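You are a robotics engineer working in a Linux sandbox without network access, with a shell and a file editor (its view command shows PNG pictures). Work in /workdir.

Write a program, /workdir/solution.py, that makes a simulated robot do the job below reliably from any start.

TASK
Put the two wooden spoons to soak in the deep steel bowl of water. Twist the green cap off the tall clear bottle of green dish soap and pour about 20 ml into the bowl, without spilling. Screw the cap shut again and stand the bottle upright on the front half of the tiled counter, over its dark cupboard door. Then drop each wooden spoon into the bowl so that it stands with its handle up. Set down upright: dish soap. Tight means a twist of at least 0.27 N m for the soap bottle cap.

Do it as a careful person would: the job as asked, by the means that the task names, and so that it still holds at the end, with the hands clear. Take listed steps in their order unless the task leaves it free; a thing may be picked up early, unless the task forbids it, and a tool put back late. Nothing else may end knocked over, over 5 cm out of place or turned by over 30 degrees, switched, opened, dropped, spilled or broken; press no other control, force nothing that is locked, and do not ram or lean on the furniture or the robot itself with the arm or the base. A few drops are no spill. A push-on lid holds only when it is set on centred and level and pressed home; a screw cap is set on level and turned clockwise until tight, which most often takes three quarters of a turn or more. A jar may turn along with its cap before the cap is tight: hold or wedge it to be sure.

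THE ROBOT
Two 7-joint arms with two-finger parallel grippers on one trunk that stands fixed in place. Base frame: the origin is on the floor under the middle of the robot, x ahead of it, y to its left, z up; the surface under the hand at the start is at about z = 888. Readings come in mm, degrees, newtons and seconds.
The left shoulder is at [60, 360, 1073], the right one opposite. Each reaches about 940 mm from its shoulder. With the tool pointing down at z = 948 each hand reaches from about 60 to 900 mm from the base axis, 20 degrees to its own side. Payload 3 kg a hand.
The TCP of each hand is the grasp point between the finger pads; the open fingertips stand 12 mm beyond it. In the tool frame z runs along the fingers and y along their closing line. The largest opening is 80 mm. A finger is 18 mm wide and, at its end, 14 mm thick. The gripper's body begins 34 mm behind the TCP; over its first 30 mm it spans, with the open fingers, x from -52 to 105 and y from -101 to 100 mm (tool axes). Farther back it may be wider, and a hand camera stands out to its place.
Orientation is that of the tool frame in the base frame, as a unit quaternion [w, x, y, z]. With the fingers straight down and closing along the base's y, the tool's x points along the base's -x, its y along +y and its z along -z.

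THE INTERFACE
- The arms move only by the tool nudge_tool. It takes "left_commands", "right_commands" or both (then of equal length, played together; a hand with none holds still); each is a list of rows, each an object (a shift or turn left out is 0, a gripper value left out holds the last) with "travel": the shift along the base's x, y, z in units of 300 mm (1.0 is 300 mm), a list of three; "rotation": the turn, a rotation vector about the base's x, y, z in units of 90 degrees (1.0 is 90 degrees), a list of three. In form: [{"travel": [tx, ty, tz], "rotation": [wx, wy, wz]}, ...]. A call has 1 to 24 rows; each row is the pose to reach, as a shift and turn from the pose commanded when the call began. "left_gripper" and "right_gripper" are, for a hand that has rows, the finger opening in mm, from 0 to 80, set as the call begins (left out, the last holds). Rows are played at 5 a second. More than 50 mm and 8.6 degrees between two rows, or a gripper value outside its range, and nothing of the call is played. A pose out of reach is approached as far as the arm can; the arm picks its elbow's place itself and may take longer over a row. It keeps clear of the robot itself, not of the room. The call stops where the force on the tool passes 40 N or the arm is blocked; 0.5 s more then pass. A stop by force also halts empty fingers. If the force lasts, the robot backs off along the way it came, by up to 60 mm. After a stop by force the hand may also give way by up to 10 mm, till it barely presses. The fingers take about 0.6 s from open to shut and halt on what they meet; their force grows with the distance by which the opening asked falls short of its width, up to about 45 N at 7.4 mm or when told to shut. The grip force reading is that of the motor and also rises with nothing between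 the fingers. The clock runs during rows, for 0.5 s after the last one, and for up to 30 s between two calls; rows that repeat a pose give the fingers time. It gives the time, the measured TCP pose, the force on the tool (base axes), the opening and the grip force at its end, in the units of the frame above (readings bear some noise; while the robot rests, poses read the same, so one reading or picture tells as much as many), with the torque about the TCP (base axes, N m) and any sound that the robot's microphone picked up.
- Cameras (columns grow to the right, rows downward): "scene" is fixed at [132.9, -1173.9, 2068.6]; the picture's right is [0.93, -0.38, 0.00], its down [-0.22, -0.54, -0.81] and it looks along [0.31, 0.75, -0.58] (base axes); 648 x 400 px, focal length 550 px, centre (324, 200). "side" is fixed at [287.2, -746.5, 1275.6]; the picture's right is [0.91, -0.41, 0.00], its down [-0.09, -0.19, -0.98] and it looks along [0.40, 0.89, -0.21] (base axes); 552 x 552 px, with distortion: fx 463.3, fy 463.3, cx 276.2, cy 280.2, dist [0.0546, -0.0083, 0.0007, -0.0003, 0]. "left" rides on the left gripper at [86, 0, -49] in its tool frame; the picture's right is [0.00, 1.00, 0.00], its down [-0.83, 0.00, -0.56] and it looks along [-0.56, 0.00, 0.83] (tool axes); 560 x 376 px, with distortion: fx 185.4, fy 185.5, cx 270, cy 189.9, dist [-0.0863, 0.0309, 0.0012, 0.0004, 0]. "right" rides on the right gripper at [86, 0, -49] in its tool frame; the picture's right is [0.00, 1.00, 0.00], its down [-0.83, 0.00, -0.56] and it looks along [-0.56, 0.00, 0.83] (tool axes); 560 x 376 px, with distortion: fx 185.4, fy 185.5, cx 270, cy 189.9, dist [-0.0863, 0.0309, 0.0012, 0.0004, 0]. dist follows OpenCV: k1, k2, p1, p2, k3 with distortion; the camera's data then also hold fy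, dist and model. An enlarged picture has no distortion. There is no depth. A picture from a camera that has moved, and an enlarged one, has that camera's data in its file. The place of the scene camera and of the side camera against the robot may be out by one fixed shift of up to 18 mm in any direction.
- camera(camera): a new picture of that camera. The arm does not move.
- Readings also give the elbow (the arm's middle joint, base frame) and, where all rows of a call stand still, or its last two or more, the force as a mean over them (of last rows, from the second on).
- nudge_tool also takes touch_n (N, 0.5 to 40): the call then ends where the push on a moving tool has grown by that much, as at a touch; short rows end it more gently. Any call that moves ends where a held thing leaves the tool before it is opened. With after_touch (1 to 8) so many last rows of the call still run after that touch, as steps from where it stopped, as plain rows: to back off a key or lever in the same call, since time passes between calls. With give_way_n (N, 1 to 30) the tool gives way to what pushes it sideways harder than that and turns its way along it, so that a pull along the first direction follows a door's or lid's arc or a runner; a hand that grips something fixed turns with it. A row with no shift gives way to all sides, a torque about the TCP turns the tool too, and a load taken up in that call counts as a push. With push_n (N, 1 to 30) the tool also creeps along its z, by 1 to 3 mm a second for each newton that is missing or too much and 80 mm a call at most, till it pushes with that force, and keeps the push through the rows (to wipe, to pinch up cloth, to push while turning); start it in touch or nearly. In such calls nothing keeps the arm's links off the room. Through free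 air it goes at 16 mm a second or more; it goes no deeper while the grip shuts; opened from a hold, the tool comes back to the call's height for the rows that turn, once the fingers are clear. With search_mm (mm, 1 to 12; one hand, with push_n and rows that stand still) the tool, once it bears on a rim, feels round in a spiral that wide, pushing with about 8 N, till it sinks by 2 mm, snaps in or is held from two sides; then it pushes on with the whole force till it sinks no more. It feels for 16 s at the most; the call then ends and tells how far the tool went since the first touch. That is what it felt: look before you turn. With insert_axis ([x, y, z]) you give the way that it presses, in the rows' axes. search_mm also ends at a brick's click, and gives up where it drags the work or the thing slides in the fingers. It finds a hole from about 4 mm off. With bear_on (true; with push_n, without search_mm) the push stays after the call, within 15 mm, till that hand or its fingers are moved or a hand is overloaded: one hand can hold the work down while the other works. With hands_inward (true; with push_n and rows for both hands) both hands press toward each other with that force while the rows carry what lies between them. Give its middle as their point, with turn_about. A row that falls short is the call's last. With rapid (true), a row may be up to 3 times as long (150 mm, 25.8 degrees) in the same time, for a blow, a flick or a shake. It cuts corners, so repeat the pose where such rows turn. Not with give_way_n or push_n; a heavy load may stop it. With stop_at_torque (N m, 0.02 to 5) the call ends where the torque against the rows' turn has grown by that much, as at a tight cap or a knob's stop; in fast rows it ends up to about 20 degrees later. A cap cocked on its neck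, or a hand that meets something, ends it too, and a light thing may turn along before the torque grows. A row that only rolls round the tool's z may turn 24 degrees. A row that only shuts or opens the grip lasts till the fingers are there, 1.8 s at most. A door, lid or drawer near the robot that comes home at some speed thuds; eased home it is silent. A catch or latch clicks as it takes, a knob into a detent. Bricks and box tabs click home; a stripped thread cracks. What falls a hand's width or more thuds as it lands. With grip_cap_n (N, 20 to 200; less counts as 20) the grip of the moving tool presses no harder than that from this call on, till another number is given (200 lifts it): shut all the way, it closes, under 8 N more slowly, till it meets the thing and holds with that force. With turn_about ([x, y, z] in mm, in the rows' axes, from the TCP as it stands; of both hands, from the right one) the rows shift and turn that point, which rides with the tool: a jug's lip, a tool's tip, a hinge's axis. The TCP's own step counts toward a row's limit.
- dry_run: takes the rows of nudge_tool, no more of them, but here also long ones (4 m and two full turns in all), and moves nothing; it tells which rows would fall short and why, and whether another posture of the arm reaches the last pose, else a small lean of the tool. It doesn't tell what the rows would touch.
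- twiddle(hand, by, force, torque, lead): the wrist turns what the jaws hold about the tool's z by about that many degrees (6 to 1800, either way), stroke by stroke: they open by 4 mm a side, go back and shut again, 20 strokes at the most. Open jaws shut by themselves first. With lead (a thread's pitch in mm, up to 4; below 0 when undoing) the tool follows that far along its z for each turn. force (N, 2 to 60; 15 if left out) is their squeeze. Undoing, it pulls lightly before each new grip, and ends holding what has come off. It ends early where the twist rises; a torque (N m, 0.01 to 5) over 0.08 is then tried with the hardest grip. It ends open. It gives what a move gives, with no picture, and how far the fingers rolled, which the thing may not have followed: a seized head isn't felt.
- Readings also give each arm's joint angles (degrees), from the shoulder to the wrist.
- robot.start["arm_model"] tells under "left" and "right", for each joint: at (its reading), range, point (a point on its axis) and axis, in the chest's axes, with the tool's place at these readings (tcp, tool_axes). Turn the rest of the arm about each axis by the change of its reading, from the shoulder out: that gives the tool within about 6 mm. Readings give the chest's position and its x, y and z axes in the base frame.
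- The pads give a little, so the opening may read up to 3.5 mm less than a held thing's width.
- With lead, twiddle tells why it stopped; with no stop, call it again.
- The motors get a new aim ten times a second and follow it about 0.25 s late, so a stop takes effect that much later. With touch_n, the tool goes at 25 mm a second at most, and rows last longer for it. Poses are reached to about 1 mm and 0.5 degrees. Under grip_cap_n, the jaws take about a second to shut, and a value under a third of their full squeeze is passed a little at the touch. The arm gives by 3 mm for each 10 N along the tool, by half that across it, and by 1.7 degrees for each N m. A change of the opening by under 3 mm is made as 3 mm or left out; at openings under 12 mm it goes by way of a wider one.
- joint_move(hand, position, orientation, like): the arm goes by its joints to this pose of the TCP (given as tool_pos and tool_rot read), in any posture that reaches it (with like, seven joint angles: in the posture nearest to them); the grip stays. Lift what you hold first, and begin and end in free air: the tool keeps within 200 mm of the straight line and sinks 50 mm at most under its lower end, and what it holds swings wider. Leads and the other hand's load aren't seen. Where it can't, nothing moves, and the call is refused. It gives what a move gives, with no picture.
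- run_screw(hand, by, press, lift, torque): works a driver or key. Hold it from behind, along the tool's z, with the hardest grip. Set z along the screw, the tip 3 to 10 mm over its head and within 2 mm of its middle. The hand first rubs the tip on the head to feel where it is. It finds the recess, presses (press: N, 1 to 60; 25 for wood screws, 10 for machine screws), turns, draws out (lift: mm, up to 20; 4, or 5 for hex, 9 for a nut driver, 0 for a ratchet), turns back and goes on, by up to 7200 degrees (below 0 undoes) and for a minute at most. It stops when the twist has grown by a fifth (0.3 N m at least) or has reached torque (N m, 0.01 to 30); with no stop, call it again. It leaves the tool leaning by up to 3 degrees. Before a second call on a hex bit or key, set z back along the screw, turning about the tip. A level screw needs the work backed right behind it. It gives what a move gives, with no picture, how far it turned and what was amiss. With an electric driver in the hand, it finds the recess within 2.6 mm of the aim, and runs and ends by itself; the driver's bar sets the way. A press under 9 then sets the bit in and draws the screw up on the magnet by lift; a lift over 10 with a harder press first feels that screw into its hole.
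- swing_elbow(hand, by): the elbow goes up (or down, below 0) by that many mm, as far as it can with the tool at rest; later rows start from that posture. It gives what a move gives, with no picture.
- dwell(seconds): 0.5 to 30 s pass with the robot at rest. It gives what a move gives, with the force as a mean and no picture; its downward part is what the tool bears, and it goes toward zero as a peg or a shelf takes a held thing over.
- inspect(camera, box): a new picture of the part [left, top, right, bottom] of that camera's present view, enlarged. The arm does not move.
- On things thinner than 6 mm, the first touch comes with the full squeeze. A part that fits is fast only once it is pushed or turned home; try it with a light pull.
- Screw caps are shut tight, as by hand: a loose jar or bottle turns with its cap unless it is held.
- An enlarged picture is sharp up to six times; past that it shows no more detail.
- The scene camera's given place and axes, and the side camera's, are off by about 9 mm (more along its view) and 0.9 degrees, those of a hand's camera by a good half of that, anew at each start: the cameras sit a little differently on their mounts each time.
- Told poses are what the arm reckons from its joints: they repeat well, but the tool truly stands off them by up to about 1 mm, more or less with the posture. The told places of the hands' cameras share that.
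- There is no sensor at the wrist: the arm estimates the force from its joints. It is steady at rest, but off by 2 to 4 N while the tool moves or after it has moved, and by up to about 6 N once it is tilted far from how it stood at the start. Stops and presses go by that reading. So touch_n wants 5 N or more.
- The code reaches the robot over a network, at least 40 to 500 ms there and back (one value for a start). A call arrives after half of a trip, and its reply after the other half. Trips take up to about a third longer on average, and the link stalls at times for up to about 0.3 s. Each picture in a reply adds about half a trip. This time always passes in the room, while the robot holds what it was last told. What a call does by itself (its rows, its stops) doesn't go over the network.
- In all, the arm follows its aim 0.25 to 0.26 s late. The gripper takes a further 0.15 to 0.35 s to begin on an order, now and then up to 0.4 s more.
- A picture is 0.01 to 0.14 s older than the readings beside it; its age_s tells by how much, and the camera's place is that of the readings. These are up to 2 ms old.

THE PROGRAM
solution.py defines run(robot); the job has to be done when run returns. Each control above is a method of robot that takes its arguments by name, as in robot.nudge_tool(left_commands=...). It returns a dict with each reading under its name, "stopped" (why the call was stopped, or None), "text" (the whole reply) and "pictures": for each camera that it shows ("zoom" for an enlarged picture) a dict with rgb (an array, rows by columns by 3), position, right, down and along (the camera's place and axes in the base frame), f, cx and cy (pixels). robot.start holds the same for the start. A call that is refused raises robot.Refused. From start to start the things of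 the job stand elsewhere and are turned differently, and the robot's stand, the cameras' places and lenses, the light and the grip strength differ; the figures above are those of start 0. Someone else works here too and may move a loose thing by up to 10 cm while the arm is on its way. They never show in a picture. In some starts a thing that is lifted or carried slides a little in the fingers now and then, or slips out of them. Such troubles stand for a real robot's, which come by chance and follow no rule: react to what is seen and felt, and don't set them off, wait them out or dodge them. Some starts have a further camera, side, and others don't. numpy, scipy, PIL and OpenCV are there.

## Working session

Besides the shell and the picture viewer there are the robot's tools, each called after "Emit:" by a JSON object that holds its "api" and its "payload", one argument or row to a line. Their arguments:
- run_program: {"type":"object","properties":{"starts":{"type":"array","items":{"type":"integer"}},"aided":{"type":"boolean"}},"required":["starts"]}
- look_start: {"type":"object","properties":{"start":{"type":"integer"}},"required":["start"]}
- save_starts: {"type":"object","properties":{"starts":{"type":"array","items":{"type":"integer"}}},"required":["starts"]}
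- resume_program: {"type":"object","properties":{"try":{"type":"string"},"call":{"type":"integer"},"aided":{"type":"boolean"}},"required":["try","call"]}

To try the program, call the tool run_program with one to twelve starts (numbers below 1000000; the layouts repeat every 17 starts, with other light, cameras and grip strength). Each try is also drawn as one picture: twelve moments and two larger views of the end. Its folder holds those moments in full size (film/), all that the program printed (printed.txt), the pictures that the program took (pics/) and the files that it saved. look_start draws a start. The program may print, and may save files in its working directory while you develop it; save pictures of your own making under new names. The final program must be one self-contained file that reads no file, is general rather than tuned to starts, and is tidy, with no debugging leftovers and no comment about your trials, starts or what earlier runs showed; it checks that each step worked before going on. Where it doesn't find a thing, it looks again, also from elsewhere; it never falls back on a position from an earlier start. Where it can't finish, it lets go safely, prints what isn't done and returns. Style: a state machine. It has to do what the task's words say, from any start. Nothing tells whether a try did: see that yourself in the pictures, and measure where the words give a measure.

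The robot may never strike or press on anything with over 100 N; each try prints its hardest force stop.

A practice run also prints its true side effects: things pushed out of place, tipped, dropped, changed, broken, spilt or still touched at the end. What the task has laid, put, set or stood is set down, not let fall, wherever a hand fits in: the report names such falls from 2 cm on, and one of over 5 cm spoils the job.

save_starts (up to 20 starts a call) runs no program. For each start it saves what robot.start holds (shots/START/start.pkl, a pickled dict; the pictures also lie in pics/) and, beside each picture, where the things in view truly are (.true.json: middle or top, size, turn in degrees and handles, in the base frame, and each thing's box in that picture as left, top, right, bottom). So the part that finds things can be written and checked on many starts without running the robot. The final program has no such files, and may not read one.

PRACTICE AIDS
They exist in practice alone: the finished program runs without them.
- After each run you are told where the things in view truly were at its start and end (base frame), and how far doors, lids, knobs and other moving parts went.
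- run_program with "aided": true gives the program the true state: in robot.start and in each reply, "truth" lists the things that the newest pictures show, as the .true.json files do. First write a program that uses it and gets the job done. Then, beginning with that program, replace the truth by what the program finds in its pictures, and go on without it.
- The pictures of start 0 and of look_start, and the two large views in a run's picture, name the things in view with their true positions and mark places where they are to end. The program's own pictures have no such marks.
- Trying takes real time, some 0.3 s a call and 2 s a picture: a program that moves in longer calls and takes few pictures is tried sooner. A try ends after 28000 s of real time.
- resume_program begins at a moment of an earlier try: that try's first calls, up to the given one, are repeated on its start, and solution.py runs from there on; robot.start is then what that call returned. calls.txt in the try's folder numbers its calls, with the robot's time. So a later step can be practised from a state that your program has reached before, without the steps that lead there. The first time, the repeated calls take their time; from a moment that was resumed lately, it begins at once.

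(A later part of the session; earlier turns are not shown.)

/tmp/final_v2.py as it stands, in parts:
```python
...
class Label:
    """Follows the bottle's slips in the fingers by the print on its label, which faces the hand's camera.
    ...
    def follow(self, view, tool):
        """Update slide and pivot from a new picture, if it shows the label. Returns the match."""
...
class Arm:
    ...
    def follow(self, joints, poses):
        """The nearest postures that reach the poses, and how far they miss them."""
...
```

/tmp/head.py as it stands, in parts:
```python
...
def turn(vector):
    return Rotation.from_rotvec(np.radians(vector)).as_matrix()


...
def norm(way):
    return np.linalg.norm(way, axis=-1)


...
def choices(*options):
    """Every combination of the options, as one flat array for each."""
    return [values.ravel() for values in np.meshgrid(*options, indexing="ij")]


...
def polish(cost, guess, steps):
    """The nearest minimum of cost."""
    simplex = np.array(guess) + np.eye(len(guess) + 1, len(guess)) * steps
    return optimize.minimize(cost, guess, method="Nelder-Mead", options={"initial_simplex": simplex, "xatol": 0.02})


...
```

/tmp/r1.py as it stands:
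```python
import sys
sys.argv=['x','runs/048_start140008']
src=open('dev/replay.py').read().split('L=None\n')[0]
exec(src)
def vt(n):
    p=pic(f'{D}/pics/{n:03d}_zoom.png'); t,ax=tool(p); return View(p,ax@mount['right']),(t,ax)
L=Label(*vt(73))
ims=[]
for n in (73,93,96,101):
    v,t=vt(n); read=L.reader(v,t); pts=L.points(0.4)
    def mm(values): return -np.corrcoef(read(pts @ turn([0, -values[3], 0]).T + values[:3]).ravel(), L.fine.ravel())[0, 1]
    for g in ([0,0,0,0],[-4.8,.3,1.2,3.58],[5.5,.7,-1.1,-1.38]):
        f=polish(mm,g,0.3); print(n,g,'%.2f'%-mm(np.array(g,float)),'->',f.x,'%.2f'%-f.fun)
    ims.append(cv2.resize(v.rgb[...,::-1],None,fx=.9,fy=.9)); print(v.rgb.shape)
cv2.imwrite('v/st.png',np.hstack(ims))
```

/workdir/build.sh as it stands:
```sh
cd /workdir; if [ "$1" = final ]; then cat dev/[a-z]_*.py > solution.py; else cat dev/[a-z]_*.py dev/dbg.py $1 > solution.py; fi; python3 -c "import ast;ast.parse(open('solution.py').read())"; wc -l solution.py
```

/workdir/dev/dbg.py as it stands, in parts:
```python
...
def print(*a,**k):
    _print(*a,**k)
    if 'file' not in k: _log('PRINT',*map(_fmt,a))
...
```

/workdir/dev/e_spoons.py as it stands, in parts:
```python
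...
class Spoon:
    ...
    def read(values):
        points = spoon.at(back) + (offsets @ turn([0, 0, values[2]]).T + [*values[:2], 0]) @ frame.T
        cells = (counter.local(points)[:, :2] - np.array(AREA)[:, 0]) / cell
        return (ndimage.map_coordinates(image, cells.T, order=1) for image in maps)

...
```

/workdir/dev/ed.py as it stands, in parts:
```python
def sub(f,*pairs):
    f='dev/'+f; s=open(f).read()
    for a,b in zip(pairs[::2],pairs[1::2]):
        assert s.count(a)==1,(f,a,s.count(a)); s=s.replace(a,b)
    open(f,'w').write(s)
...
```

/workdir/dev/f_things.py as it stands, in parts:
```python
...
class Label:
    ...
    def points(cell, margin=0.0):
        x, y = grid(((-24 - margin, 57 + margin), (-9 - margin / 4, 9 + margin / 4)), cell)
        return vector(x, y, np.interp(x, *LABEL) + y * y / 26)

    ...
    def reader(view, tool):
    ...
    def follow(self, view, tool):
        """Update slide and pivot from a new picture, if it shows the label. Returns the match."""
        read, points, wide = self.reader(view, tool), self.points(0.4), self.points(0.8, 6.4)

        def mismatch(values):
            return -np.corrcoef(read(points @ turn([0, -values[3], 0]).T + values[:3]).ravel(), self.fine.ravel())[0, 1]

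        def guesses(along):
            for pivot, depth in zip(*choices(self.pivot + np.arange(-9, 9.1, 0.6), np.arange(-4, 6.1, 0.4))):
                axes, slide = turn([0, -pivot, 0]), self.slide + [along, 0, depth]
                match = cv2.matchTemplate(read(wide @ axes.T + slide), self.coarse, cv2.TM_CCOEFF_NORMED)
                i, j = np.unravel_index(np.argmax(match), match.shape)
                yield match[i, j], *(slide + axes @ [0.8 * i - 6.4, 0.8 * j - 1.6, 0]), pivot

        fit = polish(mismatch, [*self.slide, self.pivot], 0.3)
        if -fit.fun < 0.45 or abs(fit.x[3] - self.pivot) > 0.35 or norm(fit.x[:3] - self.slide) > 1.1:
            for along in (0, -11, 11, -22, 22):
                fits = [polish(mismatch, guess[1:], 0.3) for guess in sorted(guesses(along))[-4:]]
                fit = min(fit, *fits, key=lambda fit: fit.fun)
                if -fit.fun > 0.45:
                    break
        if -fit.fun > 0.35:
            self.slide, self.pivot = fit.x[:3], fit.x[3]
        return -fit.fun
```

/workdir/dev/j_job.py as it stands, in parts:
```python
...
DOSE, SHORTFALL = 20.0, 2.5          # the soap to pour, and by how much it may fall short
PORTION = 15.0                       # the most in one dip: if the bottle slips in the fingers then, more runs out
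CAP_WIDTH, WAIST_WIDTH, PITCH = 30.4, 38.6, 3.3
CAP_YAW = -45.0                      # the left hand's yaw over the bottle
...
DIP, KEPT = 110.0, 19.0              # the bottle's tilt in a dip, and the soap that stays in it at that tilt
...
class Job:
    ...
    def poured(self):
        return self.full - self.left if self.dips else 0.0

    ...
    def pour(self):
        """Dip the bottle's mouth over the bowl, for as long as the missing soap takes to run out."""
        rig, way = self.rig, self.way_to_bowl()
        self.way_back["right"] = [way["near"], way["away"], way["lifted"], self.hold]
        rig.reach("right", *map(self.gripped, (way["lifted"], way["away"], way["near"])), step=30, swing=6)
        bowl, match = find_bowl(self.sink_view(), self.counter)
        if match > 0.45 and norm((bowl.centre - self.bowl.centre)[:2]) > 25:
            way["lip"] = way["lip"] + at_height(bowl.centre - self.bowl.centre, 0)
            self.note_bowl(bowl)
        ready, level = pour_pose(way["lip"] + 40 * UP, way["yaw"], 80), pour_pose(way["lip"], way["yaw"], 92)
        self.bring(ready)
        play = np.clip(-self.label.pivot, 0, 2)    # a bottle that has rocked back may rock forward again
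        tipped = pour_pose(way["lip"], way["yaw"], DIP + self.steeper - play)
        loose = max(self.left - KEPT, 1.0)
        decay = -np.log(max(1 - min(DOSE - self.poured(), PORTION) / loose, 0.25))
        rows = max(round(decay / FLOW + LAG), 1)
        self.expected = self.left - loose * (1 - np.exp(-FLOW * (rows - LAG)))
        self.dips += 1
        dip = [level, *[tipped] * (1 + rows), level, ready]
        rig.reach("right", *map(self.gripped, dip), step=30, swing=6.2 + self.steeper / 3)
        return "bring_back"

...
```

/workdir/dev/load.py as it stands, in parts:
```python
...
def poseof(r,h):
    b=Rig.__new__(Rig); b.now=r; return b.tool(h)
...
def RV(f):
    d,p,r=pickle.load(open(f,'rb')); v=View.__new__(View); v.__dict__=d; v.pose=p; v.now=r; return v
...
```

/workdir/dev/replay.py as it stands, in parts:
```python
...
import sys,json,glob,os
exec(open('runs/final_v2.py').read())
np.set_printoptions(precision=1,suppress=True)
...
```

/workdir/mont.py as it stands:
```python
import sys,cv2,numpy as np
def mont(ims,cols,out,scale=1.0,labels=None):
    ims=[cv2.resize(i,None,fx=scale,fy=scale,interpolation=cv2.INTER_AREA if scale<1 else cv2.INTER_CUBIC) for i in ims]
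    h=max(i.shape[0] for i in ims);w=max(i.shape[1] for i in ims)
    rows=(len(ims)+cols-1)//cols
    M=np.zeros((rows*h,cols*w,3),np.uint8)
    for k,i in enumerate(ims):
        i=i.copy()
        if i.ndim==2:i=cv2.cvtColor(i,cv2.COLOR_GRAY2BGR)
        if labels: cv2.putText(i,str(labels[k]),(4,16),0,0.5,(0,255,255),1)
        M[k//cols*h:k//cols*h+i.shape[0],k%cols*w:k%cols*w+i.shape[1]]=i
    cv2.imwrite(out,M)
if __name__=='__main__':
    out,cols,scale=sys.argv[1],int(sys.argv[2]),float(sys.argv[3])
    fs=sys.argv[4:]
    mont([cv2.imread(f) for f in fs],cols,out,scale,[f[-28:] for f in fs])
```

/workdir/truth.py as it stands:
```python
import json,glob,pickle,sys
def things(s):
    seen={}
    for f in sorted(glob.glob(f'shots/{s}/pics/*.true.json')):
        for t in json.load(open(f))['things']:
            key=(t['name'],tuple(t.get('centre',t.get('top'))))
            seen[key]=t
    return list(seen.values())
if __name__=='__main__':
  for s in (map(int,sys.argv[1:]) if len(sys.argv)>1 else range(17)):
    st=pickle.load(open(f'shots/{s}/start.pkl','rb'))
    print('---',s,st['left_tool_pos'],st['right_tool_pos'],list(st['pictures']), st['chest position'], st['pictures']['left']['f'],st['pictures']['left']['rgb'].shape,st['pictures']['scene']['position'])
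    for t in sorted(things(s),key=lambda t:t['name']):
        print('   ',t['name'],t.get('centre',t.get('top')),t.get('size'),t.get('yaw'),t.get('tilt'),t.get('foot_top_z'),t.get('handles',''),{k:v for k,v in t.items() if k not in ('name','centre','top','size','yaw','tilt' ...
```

View /workdir/v/st.png

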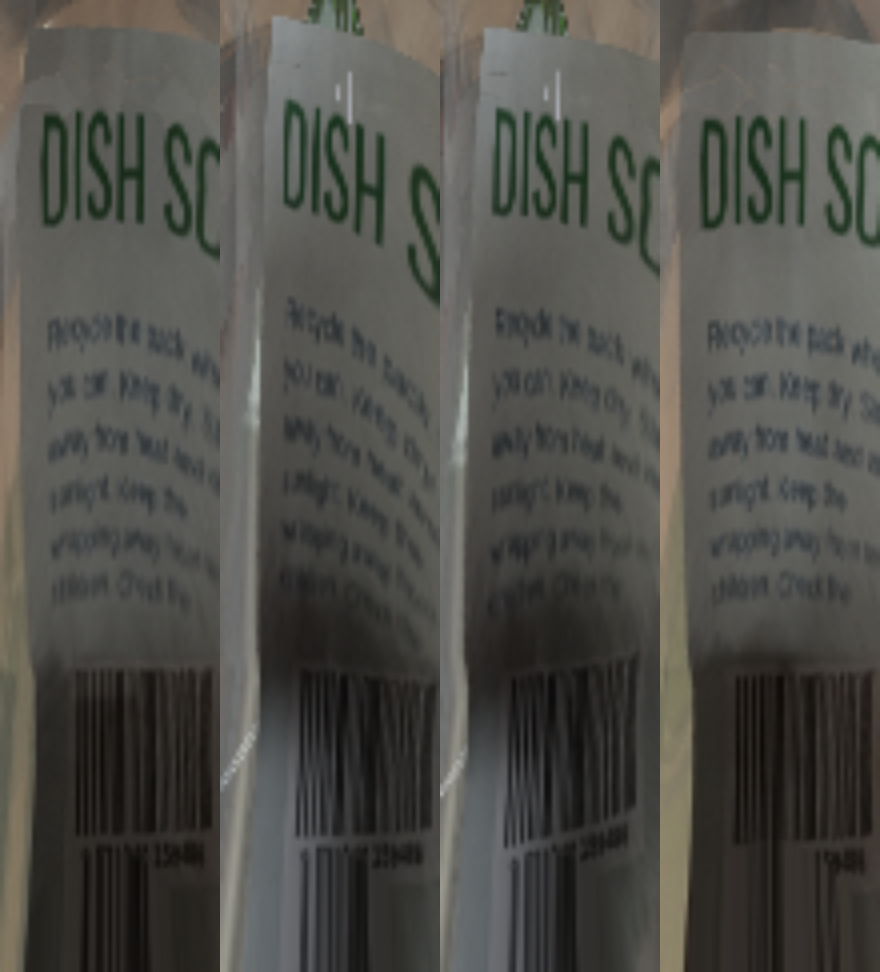

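```bash
cd /workdir && cat > /tmp/r3.py <<'EOF'
exec(open('/tmp/r1.py').read().split('ims=[]')[0])
pts=L.points(0.4); AX=np.array([0,0,8.])
for n in (93,96,101):
  v,t=vt(n); read=L.reader(v,t)
  def mm(a): return -np.corrcoef(read(((pts-AX)@turn([a[4],0,a[5]]).T+AX) @ turn([0, -a[3], 0]).T + a[:3]).ravel(), L.fine.ravel())[0, 1]
  res=[]
  for roll in np.arange(-12,13,3):
    wide=(L.points(0.8,9.6)-AX)@turn([roll,0,0]).T+AX
    for pivot in np.arange(-9,9.1,1.):
      for depth in np.arange(-4,6,.8):
        axes=turn([0,-pivot,0]); slide=np.array([0,0,depth])
        m=cv2.matchTemplate(read(wide@axes.T+slide),L.coarse,cv2.TM_CCOEFF_NORMED); i,j=np.unravel_index(m.argmax(),m.shape)
        res.append((m[i,j],*(slide+axes@[.8*i-9.6,.8*j-2.4,0]),pivot,roll,0))
  res.sort(reverse=True)
  for r in res[:4]:
    f=polish(mm,r[1:],.4); print(n,np.array(r[1:]),'%.2f'%r[0],f.x,'%.2f'%-f.fun)
EOF
python3 /tmp/r3.py; grep -h "label" runs/04[67]*/log.txt | awk '{print $(NF-1)}' | tr -d ')' | sort -n | awk '{a[NR]=$1} END{print NR; for(i=1;i<=NR;i++) printf "%s ",a[i]; print ""}'
```

```text
right [-3.   0.2  9.8] 0.84
left [-2.2 -0.4  3.5] 0.72
93 [-0.8 -1.6 -0.   0.   6.   0. ] 0.54 [-0.7  0.6  0.1  0.  -0.2  1.6] 0.91
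93 [-3.2 -2.4 -0.1  1.   6.   0. ] 0.46 [-2.5 -2.8 -0.2  0.7  5.9 -0.4] 0.29
93 [-4.8 -2.4  0.8  0.   6.   0. ] 0.45 [-9.1 -0.   1.3  0.4  1.3  2.1] 0.46
93 [ 1.6 -2.4 -0.  -1.   6.   0. ] 0.45 [ 0.8 -2.5 -0.2  1.1  5.2 -0.4] 0.28
96 [-0.8 -1.6 -0.   0.   6.   0. ] 0.54 [-0.7  0.6  0.1  0.  -0.3  1.5] 0.92
96 [ 6.4 -0.8 -0.9 -1.   3.   0. ] 0.46 [ 7.4 -0.8 -0.4 -3.3  2.6  0.4] 0.26
96 [-0.8 -0.8 -0.   0.   3.   0. ] 0.45 [-0.8  0.6  0.1  0.  -0.2  1.5] 0.92
96 [ 5.6 -2.4 -0.2 -2.   6.   0. ] 0.45 [ 5.7 -2.3 -0.1 -2.8  5.9  0.5] 0.22
101 [-3.2  0.   0.6  3.   0.   0. ] 0.68 [-4.9 -0.   1.2  3.6  0.7 -0. ] 0.85
101 [-1.6  0.   0.7  2.   0.   0. ] 0.65 [-5.   0.   1.2  3.6  0.6 -0. ] 0.85
101 [-5.6  0.   1.3  3.   0.   0. ] 0.65 [-4.9  0.   1.2  3.6  0.7 -0. ] 0.85
101 [-7.2  0.   1.1  4.   0.   0. ] 0.60 [-4.8  0.   1.2  3.6  0.7 -0. ] 0.85
157
0.56 0.64 0.72 0.73 0.73 0.73 0.74 0.75 0.77 0.78 0.80 0.80 0.82 0.82 0.83 0.83 0.83 0.84 0.84 0.84 0.84 0.86 0.86 0.86 0.87 0.87 0.88 0.88 0.88 0.88 0.88 0.89 0.89 0.89 0.90 0.90 0.90 0.91 0.91 0.91 0.91 0.91 0.91 0.92 0.93 0.93 0.94 0.94 0.94 0.95 0.95 0.97 0.97 0.97 0.97 0.97 0.98 0.98 0.98 0.98 0.98 0.98 0.98 0.98 0.99 0.99 0.99 55 55 56 56 57 57 58 58 58 58 59 60 72 72 73 73 74 74 75 75 75 75 75 76 76 76 77 77 77 78 78 78 78 79 79 79 79 79 80 80 80 81 81 81 81 81 81 82 82 82 83 83 83 84 85 86 87 87 87 88 89 89 91 91 92 92 93 93 93 93 94 95 95 95 95 96 96 97 97 98 99 99 100 101 101 103 103 105 107 109 
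```

```bash
cd /workdir && cat > /tmp/e2.py <<'EOF'
exec(open('dev/ed.py').read())
sub('f_things.py','''        def mismatch(values):
            return -np.corrcoef(read(points @ turn([0, -values[3], 0]).T + values[:3]).ravel(), self.fine.ravel())[0, 1]
''','''        def mismatch(values):    # slide, pivot, and a sideways rock that does not matter to the pour
            placed = points @ turn([0, -values[3], values[4]]).T + values[:3]
            return -np.corrcoef(read(placed).ravel(), self.fine.ravel())[0, 1]
''')
sub('f_things.py','''            for pivot, depth in zip(*choices(self.pivot + np.arange(-9, 9.1, 0.6), np.arange(-4, 6.1, 0.4))):
                axes, slide = turn([0, -pivot, 0]), self.slide + [along, 0, depth]
''','''            for pivot, depth in zip(*choices(self.pivot + np.arange(-9, 9.1, 0.6), np.arange(-4, 6.1, 0.4))):
                axes, slide = turn([0, -pivot, rock]), self.slide + [along, 0, depth]
''','def guesses(along):','def guesses(along, rock):','0]), pivot\n','0]), pivot, rock\n',
'fit = polish(mismatch, [*self.slide, self.pivot], 0.3)','fit = polish(mismatch, [*self.slide, self.pivot, 0], 0.3)',
'''        if -fit.fun < 0.45 or abs(fit.x[3] - self.pivot) > 0.35 or norm(fit.x[:3] - self.slide) > 1.1:
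            for along in (0, -11, 11, -22, 22):
                fits = [polish(mismatch, guess[1:], 0.3) for guess in sorted(guesses(along))[-4:]]
                fit = min(fit, *fits, key=lambda fit: fit.fun)
                if -fit.fun > 0.45:
                    break
''','''        if -fit.fun < 0.6 or abs(fit.x[3] - self.pivot) > 0.35 or norm(fit.x[:3] - self.slide) > 1.1:
            for along, rock in ((0, 0), (0, 1.5), (0, -1.5), (-11, 0), (11, 0), (-22, 0), (22, 0)):
                fits = [polish(mismatch, guess[1:], 0.3) for guess in sorted(guesses(along, rock))[-4:]]
                fit = min(fit, *fits, key=lambda fit: fit.fun)
                if -fit.fun > 0.6:
                    break
''')
EOF
cat dev/ed.py; python3 /tmp/e2.py && tail -32 dev/f_things.py; ls runs/*/v*label_view.pkl | wc -l; ls -d runs/0[34]*/v*label_view.pkl | cut -d/ -f2 | sort -u | wc -l; cat dev/load.py
```

```text
def sub(f,*pairs):
    f='dev/'+f; s=open(f).read()
    for a,b in zip(pairs[::2],pairs[1::2]):
        assert s.count(a)==1,(f,a,s.count(a)); s=s.replace(a,b)
    open(f,'w').write(s)
def cut(f,start,end,new):
    f='dev/'+f; s=open(f).read(); a=s.index(start); b=s.index(end,a) if end else len(s); open(f,'w').write(s[:a]+new+s[b:])
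        def read(points):
            flat = cv2.GaussianBlur(view.sample(tool[0] + points @ tool[1].T, image)[0], (0, 0), 1.0)
            flat -= cv2.GaussianBlur(flat, (0, 0), 2.0)
            return flat / np.sqrt(cv2.GaussianBlur(flat * flat, (0, 0), 6.0) + 1e-5)

        return read

    def follow(self, view, tool):
        """Update slide and pivot from a new picture, if it shows the label. Returns the match."""
        read, points, wide = self.reader(view, tool), self.points(0.4), self.points(0.8, 6.4)

        def mismatch(values):    # slide, pivot, and a sideways rock that does not matter to the pour
            placed = points @ turn([0, -values[3], values[4]]).T + values[:3]
            return -np.corrcoef(read(placed).ravel(), self.fine.ravel())[0, 1]

        def guesses(along, rock):
            for pivot, depth in zip(*choices(self.pivot + np.arange(-9, 9.1, 0.6), np.arange(-4, 6.1, 0.4))):
                axes, slide = turn([0, -pivot, rock]), self.slide + [along, 0, depth]
                match = cv2.matchTemplate(read(wide @ axes.T + slide), self.coarse, cv2.TM_CCOEFF_NORMED)
                i, j = np.unravel_index(np.argmax(match), match.shape)
                yield match[i, j], *(slide + axes @ [0.8 * i - 6.4, 0.8 * j - 1.6, 0]), pivot, rock

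        fit = polish(mismatch, [*self.slide, self.pivot, 0], 0.3)
        if -fit.fun < 0.6 or abs(fit.x[3] - self.pivot) > 0.35 or norm(fit.x[:3] - self.slide) > 1.1:
            for along, rock in ((0, 0), (0, 1.5), (0, -1.5), (-11, 0), (11, 0), (-22, 0), (22, 0)):
                fits = [polish(mismatch, guess[1:], 0.3) for guess in sorted(guesses(along, rock))[-4:]]
                fit = min(fit, *fits, key=lambda fit: fit.fun)
                if -fit.fun > 0.6:
                    break
        if -fit.fun > 0.35:
            self.slide, self.pivot = fit.x[:3], fit.x[3]
        return -fit.fun
362
42
import sys; sys.path.insert(0,'.'); sys.path.insert(0,'dev')
import glob as _g
for _f in sorted(_g.glob('dev/[a-z]_*.py')): exec(compile(open(_f).read(),_f,'exec'))
NOHOOK=1; exec(open('dev/dbg.py').read())
from truth import things
from mont import mont
def L(d,n): return pickle.load(open(f'runs/{d}/{n}.pkl','rb'))
def poseof(r,h):
    b=Rig.__new__(Rig); b.now=r; return b.tool(h)
_m={}
def mountof(d,h):
    import os
    f=f'runs/{d}/{h}_mount.pkl'
    if not os.path.exists(f):
        (a,r),(o,_)=L(d,h+'_f0'),L(d,h+'_f80'); pickle.dump(find_mount(View(a),View(o),poseof(r,h))[0],open(f,'wb'))
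    return pickle.load(open(f,'rb'))
def LV(d,n,h):
    p,r=L(d,n); f,r2=L(d,h+'_full'); t=tile_colour(View(f,poseof(r2,h)[1]@mountof(d,h)),counterof(d)); return View(p,poseof(r,h)[1]@mountof(d,h),t)
def counterof(d):
    o,yaw=L(d,'counter'); return Counter(o[0],o[1],yaw)
def u8(a,k,o=128): return np.clip(o+a*k,0,255).astype(np.uint8)[::-1,::-1].copy()
def RV(f):
    d,p,r=pickle.load(open(f,'rb')); v=View.__new__(View); v.__dict__=d; v.pose=p; v.now=r; return v
import glob,re
def jobat(f):
    d=f.rsplit('/',1)[0]; n=int(re.search(r'/v(\d+)',f)[1])
    st=[f for f in sorted(glob.glob(d+'/state_[0-9]*.pkl')) if int(f[-7:-4])<n]; return _load(open(st[-1],'rb').read())[1]
def tile(ims,w,cols,out='v/st.png'):
    ims=[cv2.resize(i if i.ndim==3 else cv2.cvtColor(i,cv2.COLOR_GRAY2BGR),(w,int(w*i.shape[0]/i.shape[1]))) for i in ims]
    H=max(i.shape[0] for i in ims); ims=[np.pad(i,((0,H-i.shape[0]),(0,0),(0,0))) for i in ims]; ims+=[ims[0]*0]*(-len(ims)%cols)
    cv2.imwrite(out,np.vstack([np.hstack(ims[i:i+cols]) for i in range(0,len(ims),cols)]))
def G1(p): return sorted(glob.glob('runs/'+p+'*'))[0]
```

```bash
cd /workdir && cat > /tmp/r4.py <<'EOF'
exec(open('dev/load.py').read())
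old={}; exec(open('runs/final_v2.py').read(),old)
k=int(sys.argv[1]); tot=0; ms=[]
for d in sorted(glob.glob('runs/0[34]*/log.txt'))[k::2]:
    D=d[:-8]; lines=open(d).read().split('\n'); A=None
    for i,l in enumerate(lines):
        m=re.search(r'(v\d+_r_label_view)',l)
        if not m: continue
        try: v=RV(f'{D}/{m[1]}.pkl')
        except Exception as e: continue
        t=poseof(v.now,'right')
        if not lines[i+1].strip().startswith('label'): A,B=old['Label'](v,t),Label(v,t); continue
        if A is None: continue
        t0=time.time(); a=A.follow(v,t); t1=time.time(); b=B.follow(v,t); t2=time.time(); tot+=1; ms.append((a,b,t1-t0,t2-t1))
        if abs(A.pivot-B.pivot)>.3 or norm(A.slide-B.slide)>.8 or b<0.7 or b-a>.1: print(D[5:],m[1],'old',A.slide,'%.2f m%.2f %.1fs'%(A.pivot,a,t1-t0),'new',B.slide,'%.2f m%.2f %.1fs'%(B.pivot,b,t2-t1),flush=True)
print(tot,np.round(np.percentile(ms,[0,10,50,90,100],axis=0),2).tolist())
EOF
(OMP_NUM_THREADS=1 timeout 550 python3 /tmp/r4.py 0 > /tmp/r4_0.txt 2>&1 &) ; OMP_NUM_THREADS=1 timeout 550 python3 /tmp/r4.py 1 > /tmp/r4_1.txt 2>&1; sleep 20; cat /tmp/r4_0.txt /tmp/r4_1.txt
```

```text
034_start1024 v074_r_label_view old [-0.7 -0.9  0.5] -0.20 m0.57 2.6s new [-1.6 -0.5  0.8] 0.02 m0.79 2.8s
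034_start1024 v078_r_label_view old [-1.6 -0.8  0.9] 0.07 m0.75 0.2s new [-1.3 -0.5  0.8] 0.03 m0.96 0.5s
034_start1024 v080_r_label_view old [-1.6 -0.7  0.7] -0.03 m0.72 0.1s new [-1.5 -0.4  0.7] -0.01 m0.97 0.5s
034_start2041 v084_r_label_view old [-2.6  0.6  0.4] 3.19 m0.84 0.2s new [-3.4  0.5  0.6] 3.60 m0.90 0.3s
046_start31014 v083_r_label_view old [-0.9  0.2  0.4] 5.09 m0.87 0.2s new [-1.2  0.1  0.4] 5.40 m0.89 0.1s
047_start1034 v076_r_label_view old [-7.8  0.2 -1. ] 0.40 m0.56 2.9s new [-9.9  0.5 -0.4] 0.76 m0.71 3.7s
047_start1034 v097_r_label_view old [ 0.1  0.  -0.2] -0.08 m0.64 0.1s new [-0.7  0.1  0. ] 0.11 m0.65 0.4s
91 [[0.56, 0.65, 0.11, 0.14], [0.79, 0.82, 0.14, 0.18], [0.9, 0.92, 0.25, 0.31], [0.99, 0.99, 2.7, 3.16], [0.99, 0.99, 3.08, 3.78]]
030_start11 v078_r_label_view old [-2.6  0.2  3.1] 6.54 m0.81 2.7s new [-1.9  0.3  2.9] 6.18 m0.86 3.1s
030_start11 v080_r_label_view old [-2.3 -0.   3.2] 6.37 m0.78 0.2s new [-1.7  0.1  3.1] 6.07 m0.85 0.2s
030_start11 v082_r_label_view old [-2.3  0.4  3.1] 6.53 m0.80 0.1s new [-1.6  0.5  2.9] 6.17 m0.86 0.2s
030_start11 v086_r_label_view old [-2.7 -0.3 -1. ] 0.14 m0.68 2.8s new [ 0.1 -0.2 -1.6] -0.63 m0.94 3.4s
030_start15 v072_r_label_view old [-17.6   0.1   2.3] -2.22 m0.49 4.9s new [-17.6   0.1   2.3] -2.22 m0.49 19.1s
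030_start15 v074_r_label_view old [-18.6   0.1   2.6] -2.28 m0.50 2.8s new [-18.5   0.1   2.6] -2.30 m0.50 22.5s
030_start15 v078_r_label_view old [-15.8  -0.1   2.8] -0.08 m0.70 2.9s new [-13.8  -0.1   2.3] -0.46 m0.80 3.5s
030_start15 v080_r_label_view old [-15.8   0.    3.1] -0.02 m0.67 0.2s new [-13.9   0.    2.6] -0.40 m0.77 0.3s
030_start15 v082_r_label_view old [-15.9   0.5   3. ] -0.04 m0.70 0.2s new [-14.2   0.5   2.6] -0.34 m0.77 0.3s
030_start15 v086_r_label_view old [-15.9   0.5   3. ] -0.04 m0.31 11.7s new [-14.2   0.5   2.6] -0.34 m0.31 20.4s
032_start1028 v090_r_label_view old [-3.4  0.3  0.4] -0.13 m0.85 2.7s new [-4.1  0.5  0.6] 0.01 m0.96 3.2s
032_start1028 v092_r_label_view old [-3.2  0.4  0.1] -0.15 m0.89 0.1s new [-4.2  0.5  0.4] 0.05 m0.96 0.4s
034_start1033 v074_r_label_view old [-3.5 -0.4  5.7] 0.35 m0.68 2.5s new [-3.4 -0.5  5.6] 0.34 m0.68 3.5s
034_start1033 v098_r_label_view old [-2.2 -0.6  0.2] 1.82 m0.61 2.6s new [-2.7 -0.3  0.4] 1.99 m0.72 3.0s
034_start1033 v100_r_label_view old [-2.1 -0.6  0.4] 2.01 m0.61 0.1s new [-2.5 -0.2  0.6] 2.11 m0.73 0.2s
034_start1033 v104_r_label_view old [-2.  -0.3  0.1] 1.77 m0.65 0.2s new [-2.2 -0.   0.2] 1.93 m0.86 0.2s
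034_start1033 v106_r_label_view old [-2.2  0.   0.4] 1.91 m0.66 0.2s new [-2.6  0.3  0.4] 2.17 m0.86 0.3s
034_start2045 v076_r_label_view old [ 0.5 -0.1 -0.1] 0.10 m0.61 0.2s new [-0.1 -0.1  0.1] 0.29 m0.61 0.2s
034_start2045 v078_r_label_view old [ 0.7  0.  -0.2] -0.10 m0.62 0.1s new [0.1 0.  0. ] 0.07 m0.62 0.2s
046_start52009 v075_r_label_view old [-3.4  0.4  1.9] -3.12 m0.72 2.9s new [-2.7  0.2  1.7] -3.22 m0.84 3.2s
046_start52009 v077_r_label_view old [-3.1  0.3  1.8] -3.36 m0.73 0.1s new [-3.1  0.1  1.7] -3.34 m0.86 0.2s
046_start52009 v081_r_label_view old [-3.1  0.2  1.7] -3.23 m0.77 0.2s new [-3.2 -0.   1.7] -3.17 m0.91 0.2s
046_start52009 v083_r_label_view old [-2.7 -0.2  1.5] -3.39 m0.78 0.2s new [-3.1 -0.4  1.6] -3.29 m0.92 0.2s
101 [[0.31, 0.31, 0.11, 0.14], [0.67, 0.74, 0.14, 0.17], [0.89, 0.91, 0.22, 0.27], [0.98, 0.98, 2.75, 3.25], [0.99, 0.99, 11.72, 22.46]]
```

```bash
cd /workdir && sh build.sh final && sed -i "s#exec(open('runs/final_v2.py').read())#exec(open('solution.py').read())#" dev/replay.py && for d in runs/048_start1400*; do echo $d; timeout 100 python3 dev/replay.py $d | grep -v "^left\|^right" | cut -c1-3,14-200 | awk '{printf "%s  |  ", $0; if (NR%2==0) print ""} END{print ""}' | sed 's/\[[^]]*\] *-\?[0-9]* //;s/  */ /g'; done 2>&1 | head -120
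```

```text
1750 solution.py
runs/048_start140000
067-89.4 ref | 087[ 799.2 -356.1 1002.6] -80 -10.0 slide [0. 0. 0.] pivot -0.04 match 0.84 | 
092-89.7 slide [-2.9 -0.2 2.9] pivot 6.78 match 0.92 | 095[ 646.3 238.1 1015.6] -110 -96.4 slide [-3. -0.2 2.9] pivot 6.83 match 0.92 | 
097-96.3 slide [-3. -0.2 2.9] pivot 6.82 match 0.92 | 102[648.4 241.6 987.7] -109 -89.5 slide [0.1 0. 1.2] pivot 0.38 match 0.98 | 
112-10.0 slide [-3.7 -0.2 4.2] pivot 0.80 match 0.71 | 117[ 648. 239.8 1015.5] -109 -89.5 slide [-3.6 -0.3 4.1] pivot 0.84 match 0.96 | 
119-90.1 slide [-3.6 -0.3 4.1] pivot 0.89 match 0.95 | 124[647.7 241.7 987.7] -110 -89.8 slide [ 0.1 -0.2 2.9] pivot 0.75 match 0.96 | 

runs/048_start140001
071-89.7 ref | 091[ 582.3 -395.9 1004.6] -70 -9.7 slide [ 0. -0. -0.] pivot -0.04 match 0.91 | 
096-89.5 slide [ 0.1 0.1 -0. ] pivot -0.05 match 0.98 | 099[498.7 193.8 988. ] -101 -89.7 slide [ 0.2 0.1 -0. ] pivot -0.05 match 0.98 | 
108-9.5 slide [ 0.2 0.1 -0. ] pivot -0.09 match 0.91 | 113[ 498.2 193.5 1014.3] -100 -89.6 slide [ 0.2 0.1 -0.1] pivot -0.09 match 0.98 | 
115-89.7 slide [-0. 0.1 0. ] pivot 0.01 match 0.99 | 
runs/048_start140002
070-89.8 ref | 090[ 746.9 -407.8 1003.2] -80 -9.8 slide [0.1 0. 0. ] pivot 0.01 match 0.89 | 
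095-89.8 slide [-0. 0. 0.] pivot 0.07 match 0.97 | 098[634.9 209. 987.7] -98 -89.7 slide [ 0.1 0. -0. ] pivot 0.06 match 0.97 | 
107-9.8 slide [ 0.2 0.1 -0. ] pivot 0.04 match 0.88 | 112[ 634.1 208.2 1012.9] -98 -89.6 slide [0. 0.1 0. ] pivot 0.09 match 0.97 | 
114-89.9 slide [0.1 0.1 0. ] pivot 0.12 match 0.97 | 
runs/048_start140003
069-89.8 ref | 090[ 799.6 -403.3 1003.7] -80 -10.1 slide [-0.1 0. 0.1] pivot 0.08 match 0.89 | 
096-89.9 slide [-0. 0. 0.] pivot 0.08 match 0.98 | 098[653.3 234.5 987.5] -89 -89.9 slide [0.1 0. 0. ] pivot 0.11 match 0.98 | 
108-9.5 slide [0.2 0. 0. ] pivot 0.11 match 0.81 | 113[ 651.9 234.8 1012.5] -89 -89.9 slide [0.1 0. 0.1] pivot 0.15 match 0.97 | 
115-89.9 slide [0.2 0. 0.1] pivot 0.17 match 0.98 | 
runs/048_start140004
072-90.0 ref | 092[ 800. -358.1 1004.6] -80 -9.5 slide [-0.2 0. 0.1] pivot 0.06 match 0.86 | 
097-89.8 slide [-2.4 -0.1 0.5] pivot 1.63 match 0.93 | 100[ 675.1 280.6 1015.4] -92 -91.6 slide [-2.3 -0. 0.5] pivot 1.60 match 0.93 | 
102-91.7 slide [-2.4 -0. 0.5] pivot 1.63 match 0.93 | 106[674.8 280.6 987.7] -92 -90.0 slide [-8.5 -3.3 7.1] pivot 3.14 match 0.45 | 
116-9.6 slide [-2.4 -2.9 6.1] pivot 0.10 match 0.37 | 118[ 798.8 -354.6 1007.4] -80 -10.4 slide [-2.4 -2.9 6.1] pivot 0.10 match 0.35 | 
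123-90.7 slide [-4.3 -0.3 6.4] pivot 0.25 match 0.93 | 126[ 675. 278.7 1020. ] -92 -90.7 slide [-4.3 -0.3 6.4] pivot 0.25 match 0.93 | 
128-91.3 slide [-4.1 -0.3 6.3] pivot 0.23 match 0.93 | 132[674.5 282. 988. ] -92 -89.9 slide [0.3 0.5 4.7] pivot -0.03 match 0.92 | 

runs/048_start140005
067-89.8 ref | 087[ 778.5 -297.6 1003.9] -70 -9.5 slide [0. 0. 0.] pivot 0.02 match 0.93 | 
093-89.9 slide [0. 0. 0.] pivot 0.04 match 0.98 | 095[553.7 333.3 987.7] -97 -90.0 slide [0. 0.1 0. ] pivot 0.07 match 0.98 | 
104-10.0 slide [0. 0.1 0.1] pivot 0.07 match 0.93 | 109[ 553.6 332.7 1012.3] -97 -90.2 slide [0.1 0.1 0.1] pivot 0.08 match 0.98 | 
112-89.8 slide [0.1 0.1 0. ] pivot 0.06 match 0.98 | 
runs/048_start140006
073-89.8 ref | 094[ 818.2 -356.7 1004.1] -90 -9.9 slide [0.1 0. 0. ] pivot -0.01 match 0.82 | 
099-89.5 slide [-0. 0. 0.1] pivot 0.02 match 0.97 | 102[680.8 285.8 987.8] -98 -90.0 slide [-0. 0. 0.] pivot 0.03 match 0.97 | 
111-9.7 slide [-0. 0. 0.1] pivot 0.01 match 0.82 | 116[ 681.2 285.8 1012.1] -98 -90.0 slide [0.1 0.1 0.1] pivot 0.00 match 0.96 | 
119-90.1 slide [0. 0.1 0.1] pivot 0.05 match 0.96 | 
runs/048_start140007
072-89.7 ref | 092[ 802.1 -307.8 1003. ] -80 -9.9 slide [-0.1 -0.2 0. ] pivot -0.00 match 0.89 | 
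097-89.5 slide [-0.1 0. 0.1] pivot 0.01 match 0.98 | 100[675.1 292.5 987.8] -101 -90.0 slide [-0. -0. 0.] pivot 0.02 match 0.99 | 
109-9.7 slide [ 0.2 -0.2 0. ] pivot -0.00 match 0.89 | 114[ 676. 292.8 1013.5] -101 -90.0 slide [ 0.2 -0. 0. ] pivot -0.01 match 0.97 | 
116-90.0 slide [-0.1 -0. 0.1] pivot 0.12 match 0.98 | 
runs/048_start140008
073-89.9 ref | 093[ 781. -345.8 1004.7] -70 -9.6 slide [-0.4 0.5 0. ] pivot -0.02 match 0.91 | 
096-8.6 slide [-0.7 0.5 0.1] pivot 0.03 match 0.91 | 101[ 648.3 266.1 1007.3] -100 -88.6 slide [-4.8 0.3 1.2] pivot 3.58 match 0.84 | 
104-93.4 slide [-4.8 0.3 1.2] pivot 3.57 match 0.85 | 106[648. 263.3 991.4] -99 -93.4 slide [-4.8 0.3 1.2] pivot 3.59 match 0.85 | 
110-90.1 slide [-0.7 0.8 -0.1] pivot -0.03 match 0.93 | 
runs/048_start140009
076-89.3 ref | 096[ 815.5 -409.7 1002.2] -90 -9.6 slide [-0.5 0. 0.1] pivot 0.11 match 0.89 | 
101-89.7 slide [-0.4 0. 0.1] pivot 0.12 match 0.98 | 104[654.5 230.4 987.7] -90 -89.5 slide [-0. 0.1 0.1] pivot 0.07 match 0.98 | 
113-9.8 slide [-6.8 0.2 0.6] pivot 0.39 match 0.71 | 118[ 654.1 229.5 1019.4] -90 -90.1 slide [-6.8 0.2 0.6] pivot 0.42 match 0.75 | 
121-90.1 slide [-6.8 0.2 0.6] pivot 0.41 match 0.76 | 125[654.2 231. 987.3] -90 -89.5 slide [-1.7 0.4 -0.5] pivot 0.24 match 0.71 | 

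runs/048_start140010
068-89.9 ref | 089[ 802.3 -304.4 1005.4] -80 -9.8 slide [0.1 0. 0. ] pivot 0.00 match 0.91 | 
094-89.7 slide [0.1 0. 0. ] pivot 0.01 match 0.98 | 096[676.5 293.3 987.8] -99 -90.2 slide [0.1 0. 0. ] pivot 0.05 match 0.98 | 
106-10.0 slide [0.1 0.1 0. ] pivot 0.11 match 0.91 | 111[ 676.8 293. 1014. ] -99 -90.0 slide [0.2 0.1 0. ] pivot 0.11 match 0.98 | 
113-90.1 slide [0.2 0.1 0. ] pivot 0.14 match 0.98 | 
runs/048_start140011
067-89.7 ref | 087[ 749.8 -358.3 1003.7] -80 -9.6 slide [-2.8 0.5 0.4] pivot -0.00 match 0.83 | 
092-89.7 slide [-2.8 0.5 0.5] pivot -0.18 match 0.92 | 095[595.2 277.6 990.2] -108 -89.8 slide [-2.7 0.5 0.5] pivot -0.18 match 0.92 | 
100-89.8 slide [-0.5 0.9 0.3] pivot 0.27 match 0.95 | 109[ 749.3 -357.4 1004.5] -80 -9.4 slide [-4.4 0.6 -0.5] pivot -4.63 match 0.62 | 
111-5.3 slide [-4.4 0.5 -0.5] pivot -4.62 match 0.66 | 116[ 595.6 279.6 1015.9] -108 -85.0 slide [-3.4 0.6 0.2] pivot -1.46 match 0.86 | 
119-88.4 slide [-3.4 0.6 0.2] pivot -1.47 match 0.87 | 121[595.4 278. 991.2] -108 -88.7 slide [-3.4 0.6 0.2] pivot -1.49 match 0.87 | 
125-89.5 slide [-0. 0.6 0.1] pivot -0.24 match 0.96 | 
```

```bash
cd /workdir && cat > /tmp/e3.py <<'EOF'
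exec(open('dev/ed.py').read())
sub('j_job.py','''PORTION = 15.0                       # the most in one dip: if the bottle slips in the fingers then, more runs out
''','''LAST_PORTION = 4.0                   # what is missing beyond this is poured by halves, in case the bottle slips
''','''        """Dip the bottle's mouth over the bowl, for as long as the missing soap takes to run out."""''',
'''        """Dip the bottle's mouth over the bowl, for as long as the next portion takes to run out."""''',
'''        loose = max(self.left - KEPT, 1.0)
        decay = -np.log(max(1 - min(DOSE - self.poured(), PORTION) / loose, 0.25))
''','''        loose, missing = max(self.left - KEPT, 1.0), DOSE - self.poured()
        decay = -np.log(max(1 - min(missing, (missing + LAST_PORTION) / 2) / loose, 0.25))
''')
EOF
python3 /tmp/e3.py && sh build.sh
```

```text
1835 solution.py
```

Emit:
{"api": "run_program", "payload": {
  "starts": [140008,140000,140004,140011,1034,1024],
  "aided": true
}}

```text
start 140008: the program ran to its end; ended at 518 s after 263 calls; force stops 0; side effects: none; picture: runs/049_start140008/film.png
truly, at the start (base frame, mm): dish soap bottle middle [577.0, 227.0, 1019.0], turned 41.0 degrees; mixer bowl middle [738.0, -187.0, 835.0], turned -90.0 degrees; tiled counter top [630.0, 200.0, 888.0], turned -90.0 degrees; wooden spoon middle [527.0, -150.0, 896.0], turned 108.0 degrees; wooden spoon middle [778.0, 126.0, 896.0], turned -129.0 degrees; soap bottle cap middle [577.0, 227.0, 1148.0], turned 41.0 degrees; bottle cap middle [856.0, 318.0, 1118.0], turned -90.0 degrees; almond milk bottle middle [856.0, 318.0, 1000.0], turned -90.0 degrees
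truly, at the end (base frame, mm): dish soap bottle middle [650.0, 271.0, 1019.0], turned 82.0 degrees; mixer bowl middle [746.0, -188.0, 835.0], turned -87.0 degrees; tiled counter top [630.0, 200.0, 888.0], turned -90.0 degrees; wooden spoon middle [794.0, -137.0, 882.0], turned -145.0 degrees; wooden spoon middle [717.0, -122.0, 897.0], turned -78.0 degrees; soap bottle cap middle [650.0, 271.0, 1148.0], turned 122.0 degrees
truly, parts that move: hand sink cold tap turns from 0 (shut) to 90 (open) degrees: 0 at the start, 0 to 0 on the way, 0 at the end; hand sink hot tap turns from 0 (shut) to 90 (open) degrees: 0 at the start, 0 to 0.4 on the way, 0.4 at the end; hand soap pump slides from 0 (shut) to 13 (open) mm: -0 at the start, -0 to -0 on the way, -0 at the end
Done, with 20 ml of soap.

start 140000: the program ran to its end; ended at 538 s after 261 calls; force stops 0; side effects: none; picture: runs/049_start140000/film.png
truly, at the start (base frame, mm): dish soap bottle middle [690.0, 204.0, 1019.0], turned 145.0 degrees; mixer bowl middle [788.0, -187.0, 835.0], turned -90.0 degrees; tiled counter top [680.0, 200.0, 888.0], turned -90.0 degrees; wooden spoon middle [601.0, -61.0, 896.0], turned 70.0 degrees; wooden spoon middle [911.0, 64.0, 896.0], turned -12.0 degrees; soap bottle cap middle [690.0, 204.0, 1148.0], turned 145.0 degrees; bottle cap middle [885.0, 318.0, 1118.0], turned -90.0 degrees
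truly, at the end (base frame, mm): dish soap bottle middle [656.0, 252.0, 1019.0], turned 67.0 degrees; mixer bowl middle [795.0, -188.0, 835.0], turned -94.0 degrees; tiled counter top [680.0, 200.0, 888.0], turned -90.0 degrees; wooden spoon middle [828.0, -124.0, 885.0], turned -127.0 degrees; wooden spoon middle [772.0, -119.0, 897.0], turned -84.0 degrees; soap bottle cap middle [656.0, 252.0, 1148.0], turned 101.0 degrees
truly, parts that move: hand sink cold tap turns from 0 (shut) to 90 (open) degrees: 0 at the start, 0 to 0 on the way, 0 at the end; hand sink hot tap turns from 0 (shut) to 90 (open) degrees: 0 at the start, 0 to 0 on the way, -0 at the end; hand soap pump slides from 0 (shut) to 13 (open) mm: -0 at the start, -0 to -0 on the way, -0 at the end; microwave timer dial turns from 0 (shut) to 300 (open) degrees: 0 at the start, 0 to 0 on the way, 0 at the end
soak spoon: the spoon is no longer where it lay
Done, with 20 ml of soap.

start 140004: the program ran to its end; ended at 532 s after 258 calls; force stops 0; side effects: none; picture: runs/049_start140004/film.png
truly, at the start (base frame, mm): dish soap bottle middle [634.0, 206.0, 1019.0], turned -97.0 degrees; mixer bowl middle [788.0, -187.0, 835.0], turned -90.0 degrees; tiled counter top [680.0, 200.0, 888.0], turned -90.0 degrees; wooden spoon middle [548.0, -85.0, 896.0], turned -89.0 degrees; wooden spoon middle [924.0, 62.0, 896.0], turned -177.0 degrees; soap bottle cap middle [634.0, 206.0, 1148.0], turned -97.0 degrees; bottle cap middle [906.0, 318.0, 1118.0], turned -90.0 degrees
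truly, at the end (base frame, mm): dish soap bottle middle [675.0, 288.0, 1019.0], turned 86.0 degrees; mixer bowl middle [785.0, -188.0, 835.0], turned -87.0 degrees; tiled counter top [680.0, 200.0, 888.0], turned -90.0 degrees; wooden spoon middle [795.0, -119.0, 889.0], turned -105.0 degrees; wooden spoon middle [825.0, -142.0, 893.0], turned -144.0 degrees; soap bottle cap middle [675.0, 288.0, 1148.0], turned 123.0 degrees
truly, parts that move: hand sink cold tap turns from 0 (shut) to 90 (open) degrees: 0 at the start, 0 to 0 on the way, 0 at the end; hand sink hot tap turns from 0 (shut) to 90 (open) degrees: 0 at the start, 0 to 0 on the way, 0 at the end; hand soap pump slides from 0 (shut) to 13 (open) mm: -0 at the start, -0 to -0 on the way, -0 at the end
Done, with 19 ml of soap.

start 140011: the program ran to its end; ended at 543 s after 258 calls; force stops 0; side effects: none; picture: runs/049_start140011/film.png
truly, at the start (base frame, mm): dish soap bottle middle [595.0, 233.0, 1019.0], turned -15.0 degrees; mixer bowl middle [738.0, -187.0, 835.0], turned -90.0 degrees; tiled counter top [630.0, 200.0, 888.0], turned -90.0 degrees; wooden spoon middle [547.0, -33.0, 896.0], turned -111.0 degrees; wooden spoon middle [717.0, 181.0, 896.0], turned 97.0 degrees; soap bottle cap middle [595.0, 233.0, 1148.0], turned -15.0 degrees; bottle cap middle [855.0, 318.0, 1118.0], turned -90.0 degrees; microwave timer dial middle [670.0, 657.0, 1397.0], turned to 0.0 degrees (shut 0.0, open 300.0); almond milk bottle middle [855.0, 318.0, 1000.0], turned -90.0 degrees; microwave power dial middle [670.0, 657.0, 1494.0], turned to 180.0 degrees (shut 0.0, open 180.0); hand soap pump middle [1007.0, 273.0, 1157.0], slid to -0.0 (shut 0.0, open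 13.0)
truly, at the end (base frame, mm): dish soap bottle middle [599.0, 283.0, 1019.0], turned 73.0 degrees; mixer bowl middle [735.0, -188.0, 835.0], turned -87.0 degrees; tiled counter top [630.0, 200.0, 888.0], turned -90.0 degrees; wooden spoon middle [773.0, -134.0, 889.0], turned -132.0 degrees; wooden spoon middle [708.0, -117.0, 893.0], turned -77.0 degrees; soap bottle cap middle [599.0, 283.0, 1148.0], turned 117.0 degrees; microwave timer dial middle [670.0, 657.0, 1397.0], turned to 0.0 degrees (shut 0.0, open 300.0)
truly, parts that move: microwave timer dial turns from 0 (shut) to 300 (open) degrees: 0 at the start, 0 to 0 on the way, 0 at the end; microwave power dial turns from 0 (shut) to 180 (open) degrees: 180 at the start, 180 to 180 on the way, 180 at the end; hand soap pump slides from 0 (shut) to 13 (open) mm: -0 at the start, -0 to -0 on the way, -0 at the end; hand sink cold tap turns from 0 (shut) to 90 (open) degrees: 0 at the start, 0 to 0 on the way, 0 at the end; hand sink hot tap turns from 0 (shut) to 90 (open) degrees: 0 at the start, 0 to 0 on the way, 0 at the end
soak spoon: the right hand did not arrive (stopped in row 6 (right hand): the held thing left the tool; the commanded pose is now the measured one)
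Done, with 20 ml of soap.

start 1034: the program ran to its end; ended at 410 s after 209 calls; force stops 0; side effects: none; picture: runs/049_start1034/film.png
truly, at the start (base frame, mm): dish soap bottle middle [733.0, 171.0, 1019.0], turned -101.0 degrees; mixer bowl middle [838.0, -237.0, 835.0], turned -90.0 degrees; tiled counter top [730.0, 150.0, 888.0], turned -90.0 degrees; wooden spoon middle [633.0, -269.0, 896.0], turned -73.0 degrees; wooden spoon middle [912.0, 39.0, 896.0], turned 14.0 degrees; soap bottle cap middle [733.0, 171.0, 1148.0], turned -101.0 degrees; bottle cap middle [920.0, 268.0, 1118.0], turned -90.0 degrees
truly, at the end (base frame, mm): dish soap bottle middle [670.0, 243.0, 1019.0], turned 89.0 degrees; mixer bowl middle [835.0, -238.0, 835.0], turned -87.0 degrees; tiled counter top [730.0, 150.0, 888.0], turned -90.0 degrees; wooden spoon middle [849.0, -169.0, 890.0], turned -113.0 degrees; wooden spoon middle [875.0, -185.0, 892.0], turned -130.0 degrees; soap bottle cap middle [670.0, 243.0, 1148.0], turned 124.0 degrees
truly, parts that move: hand sink cold tap turns from 0 (shut) to 90 (open) degrees: 0 at the start, 0 to 0 on the way, 0 at the end; hand sink hot tap turns from 0 (shut) to 90 (open) degrees: 0 at the start, 0 to 0 on the way, 0 at the end; hand soap pump slides from 0 (shut) to 13 (open) mm: -0 at the start, -0 to -0 on the way, -0 at the end
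Done, with 18 ml of soap.

start 1024: the program ran to its end; ended at 619 s after 283 calls; force stops 0; side effects: none; picture: runs/049_start1024/film.png
truly, at the start (base frame, mm): dish soap bottle middle [746.0, 265.0, 1019.0], turned -15.0 degrees; mixer bowl middle [838.0, -137.0, 835.0], turned -90.0 degrees; tiled counter top [730.0, 250.0, 888.0], turned -90.0 degrees; wooden spoon middle [667.0, 11.0, 896.0], turned -87.0 degrees; wooden spoon middle [919.0, 122.0, 896.0], turned -5.0 degrees; soap bottle cap middle [746.0, 265.0, 1148.0], turned -15.0 degrees
truly, at the end (base frame, mm): dish soap bottle middle [657.0, 302.0, 1019.0], turned 71.0 degrees; mixer bowl middle [835.0, -138.0, 835.0], turned -87.0 degrees; tiled counter top [730.0, 250.0, 888.0], turned -90.0 degrees; wooden spoon middle [856.0, -72.0, 891.0], turned -109.0 degrees; wooden spoon middle [824.0, -65.0, 889.0], turned -91.0 degrees; soap bottle cap middle [657.0, 302.0, 1148.0], turned 124.0 degrees
truly, parts that move: hand sink cold tap turns from 0 (shut) to 90 (open) degrees: 0 at the start, 0 to 0 on the way, 0 at the end; hand sink hot tap turns from 0 (shut) to 90 (open) degrees: 0 at the start, 0 to 0 on the way, 0 at the end; hand soap pump slides from 0 (shut) to 13 (open) mm: -0 at the start, -0 to -0 on the way, -0 at the end
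shift spoon: the left hand did not arrive (stopped in row 5 (left hand): the held thing left the tool; the commanded pose is now the measured one)
Done, with 21 ml of soap.
```

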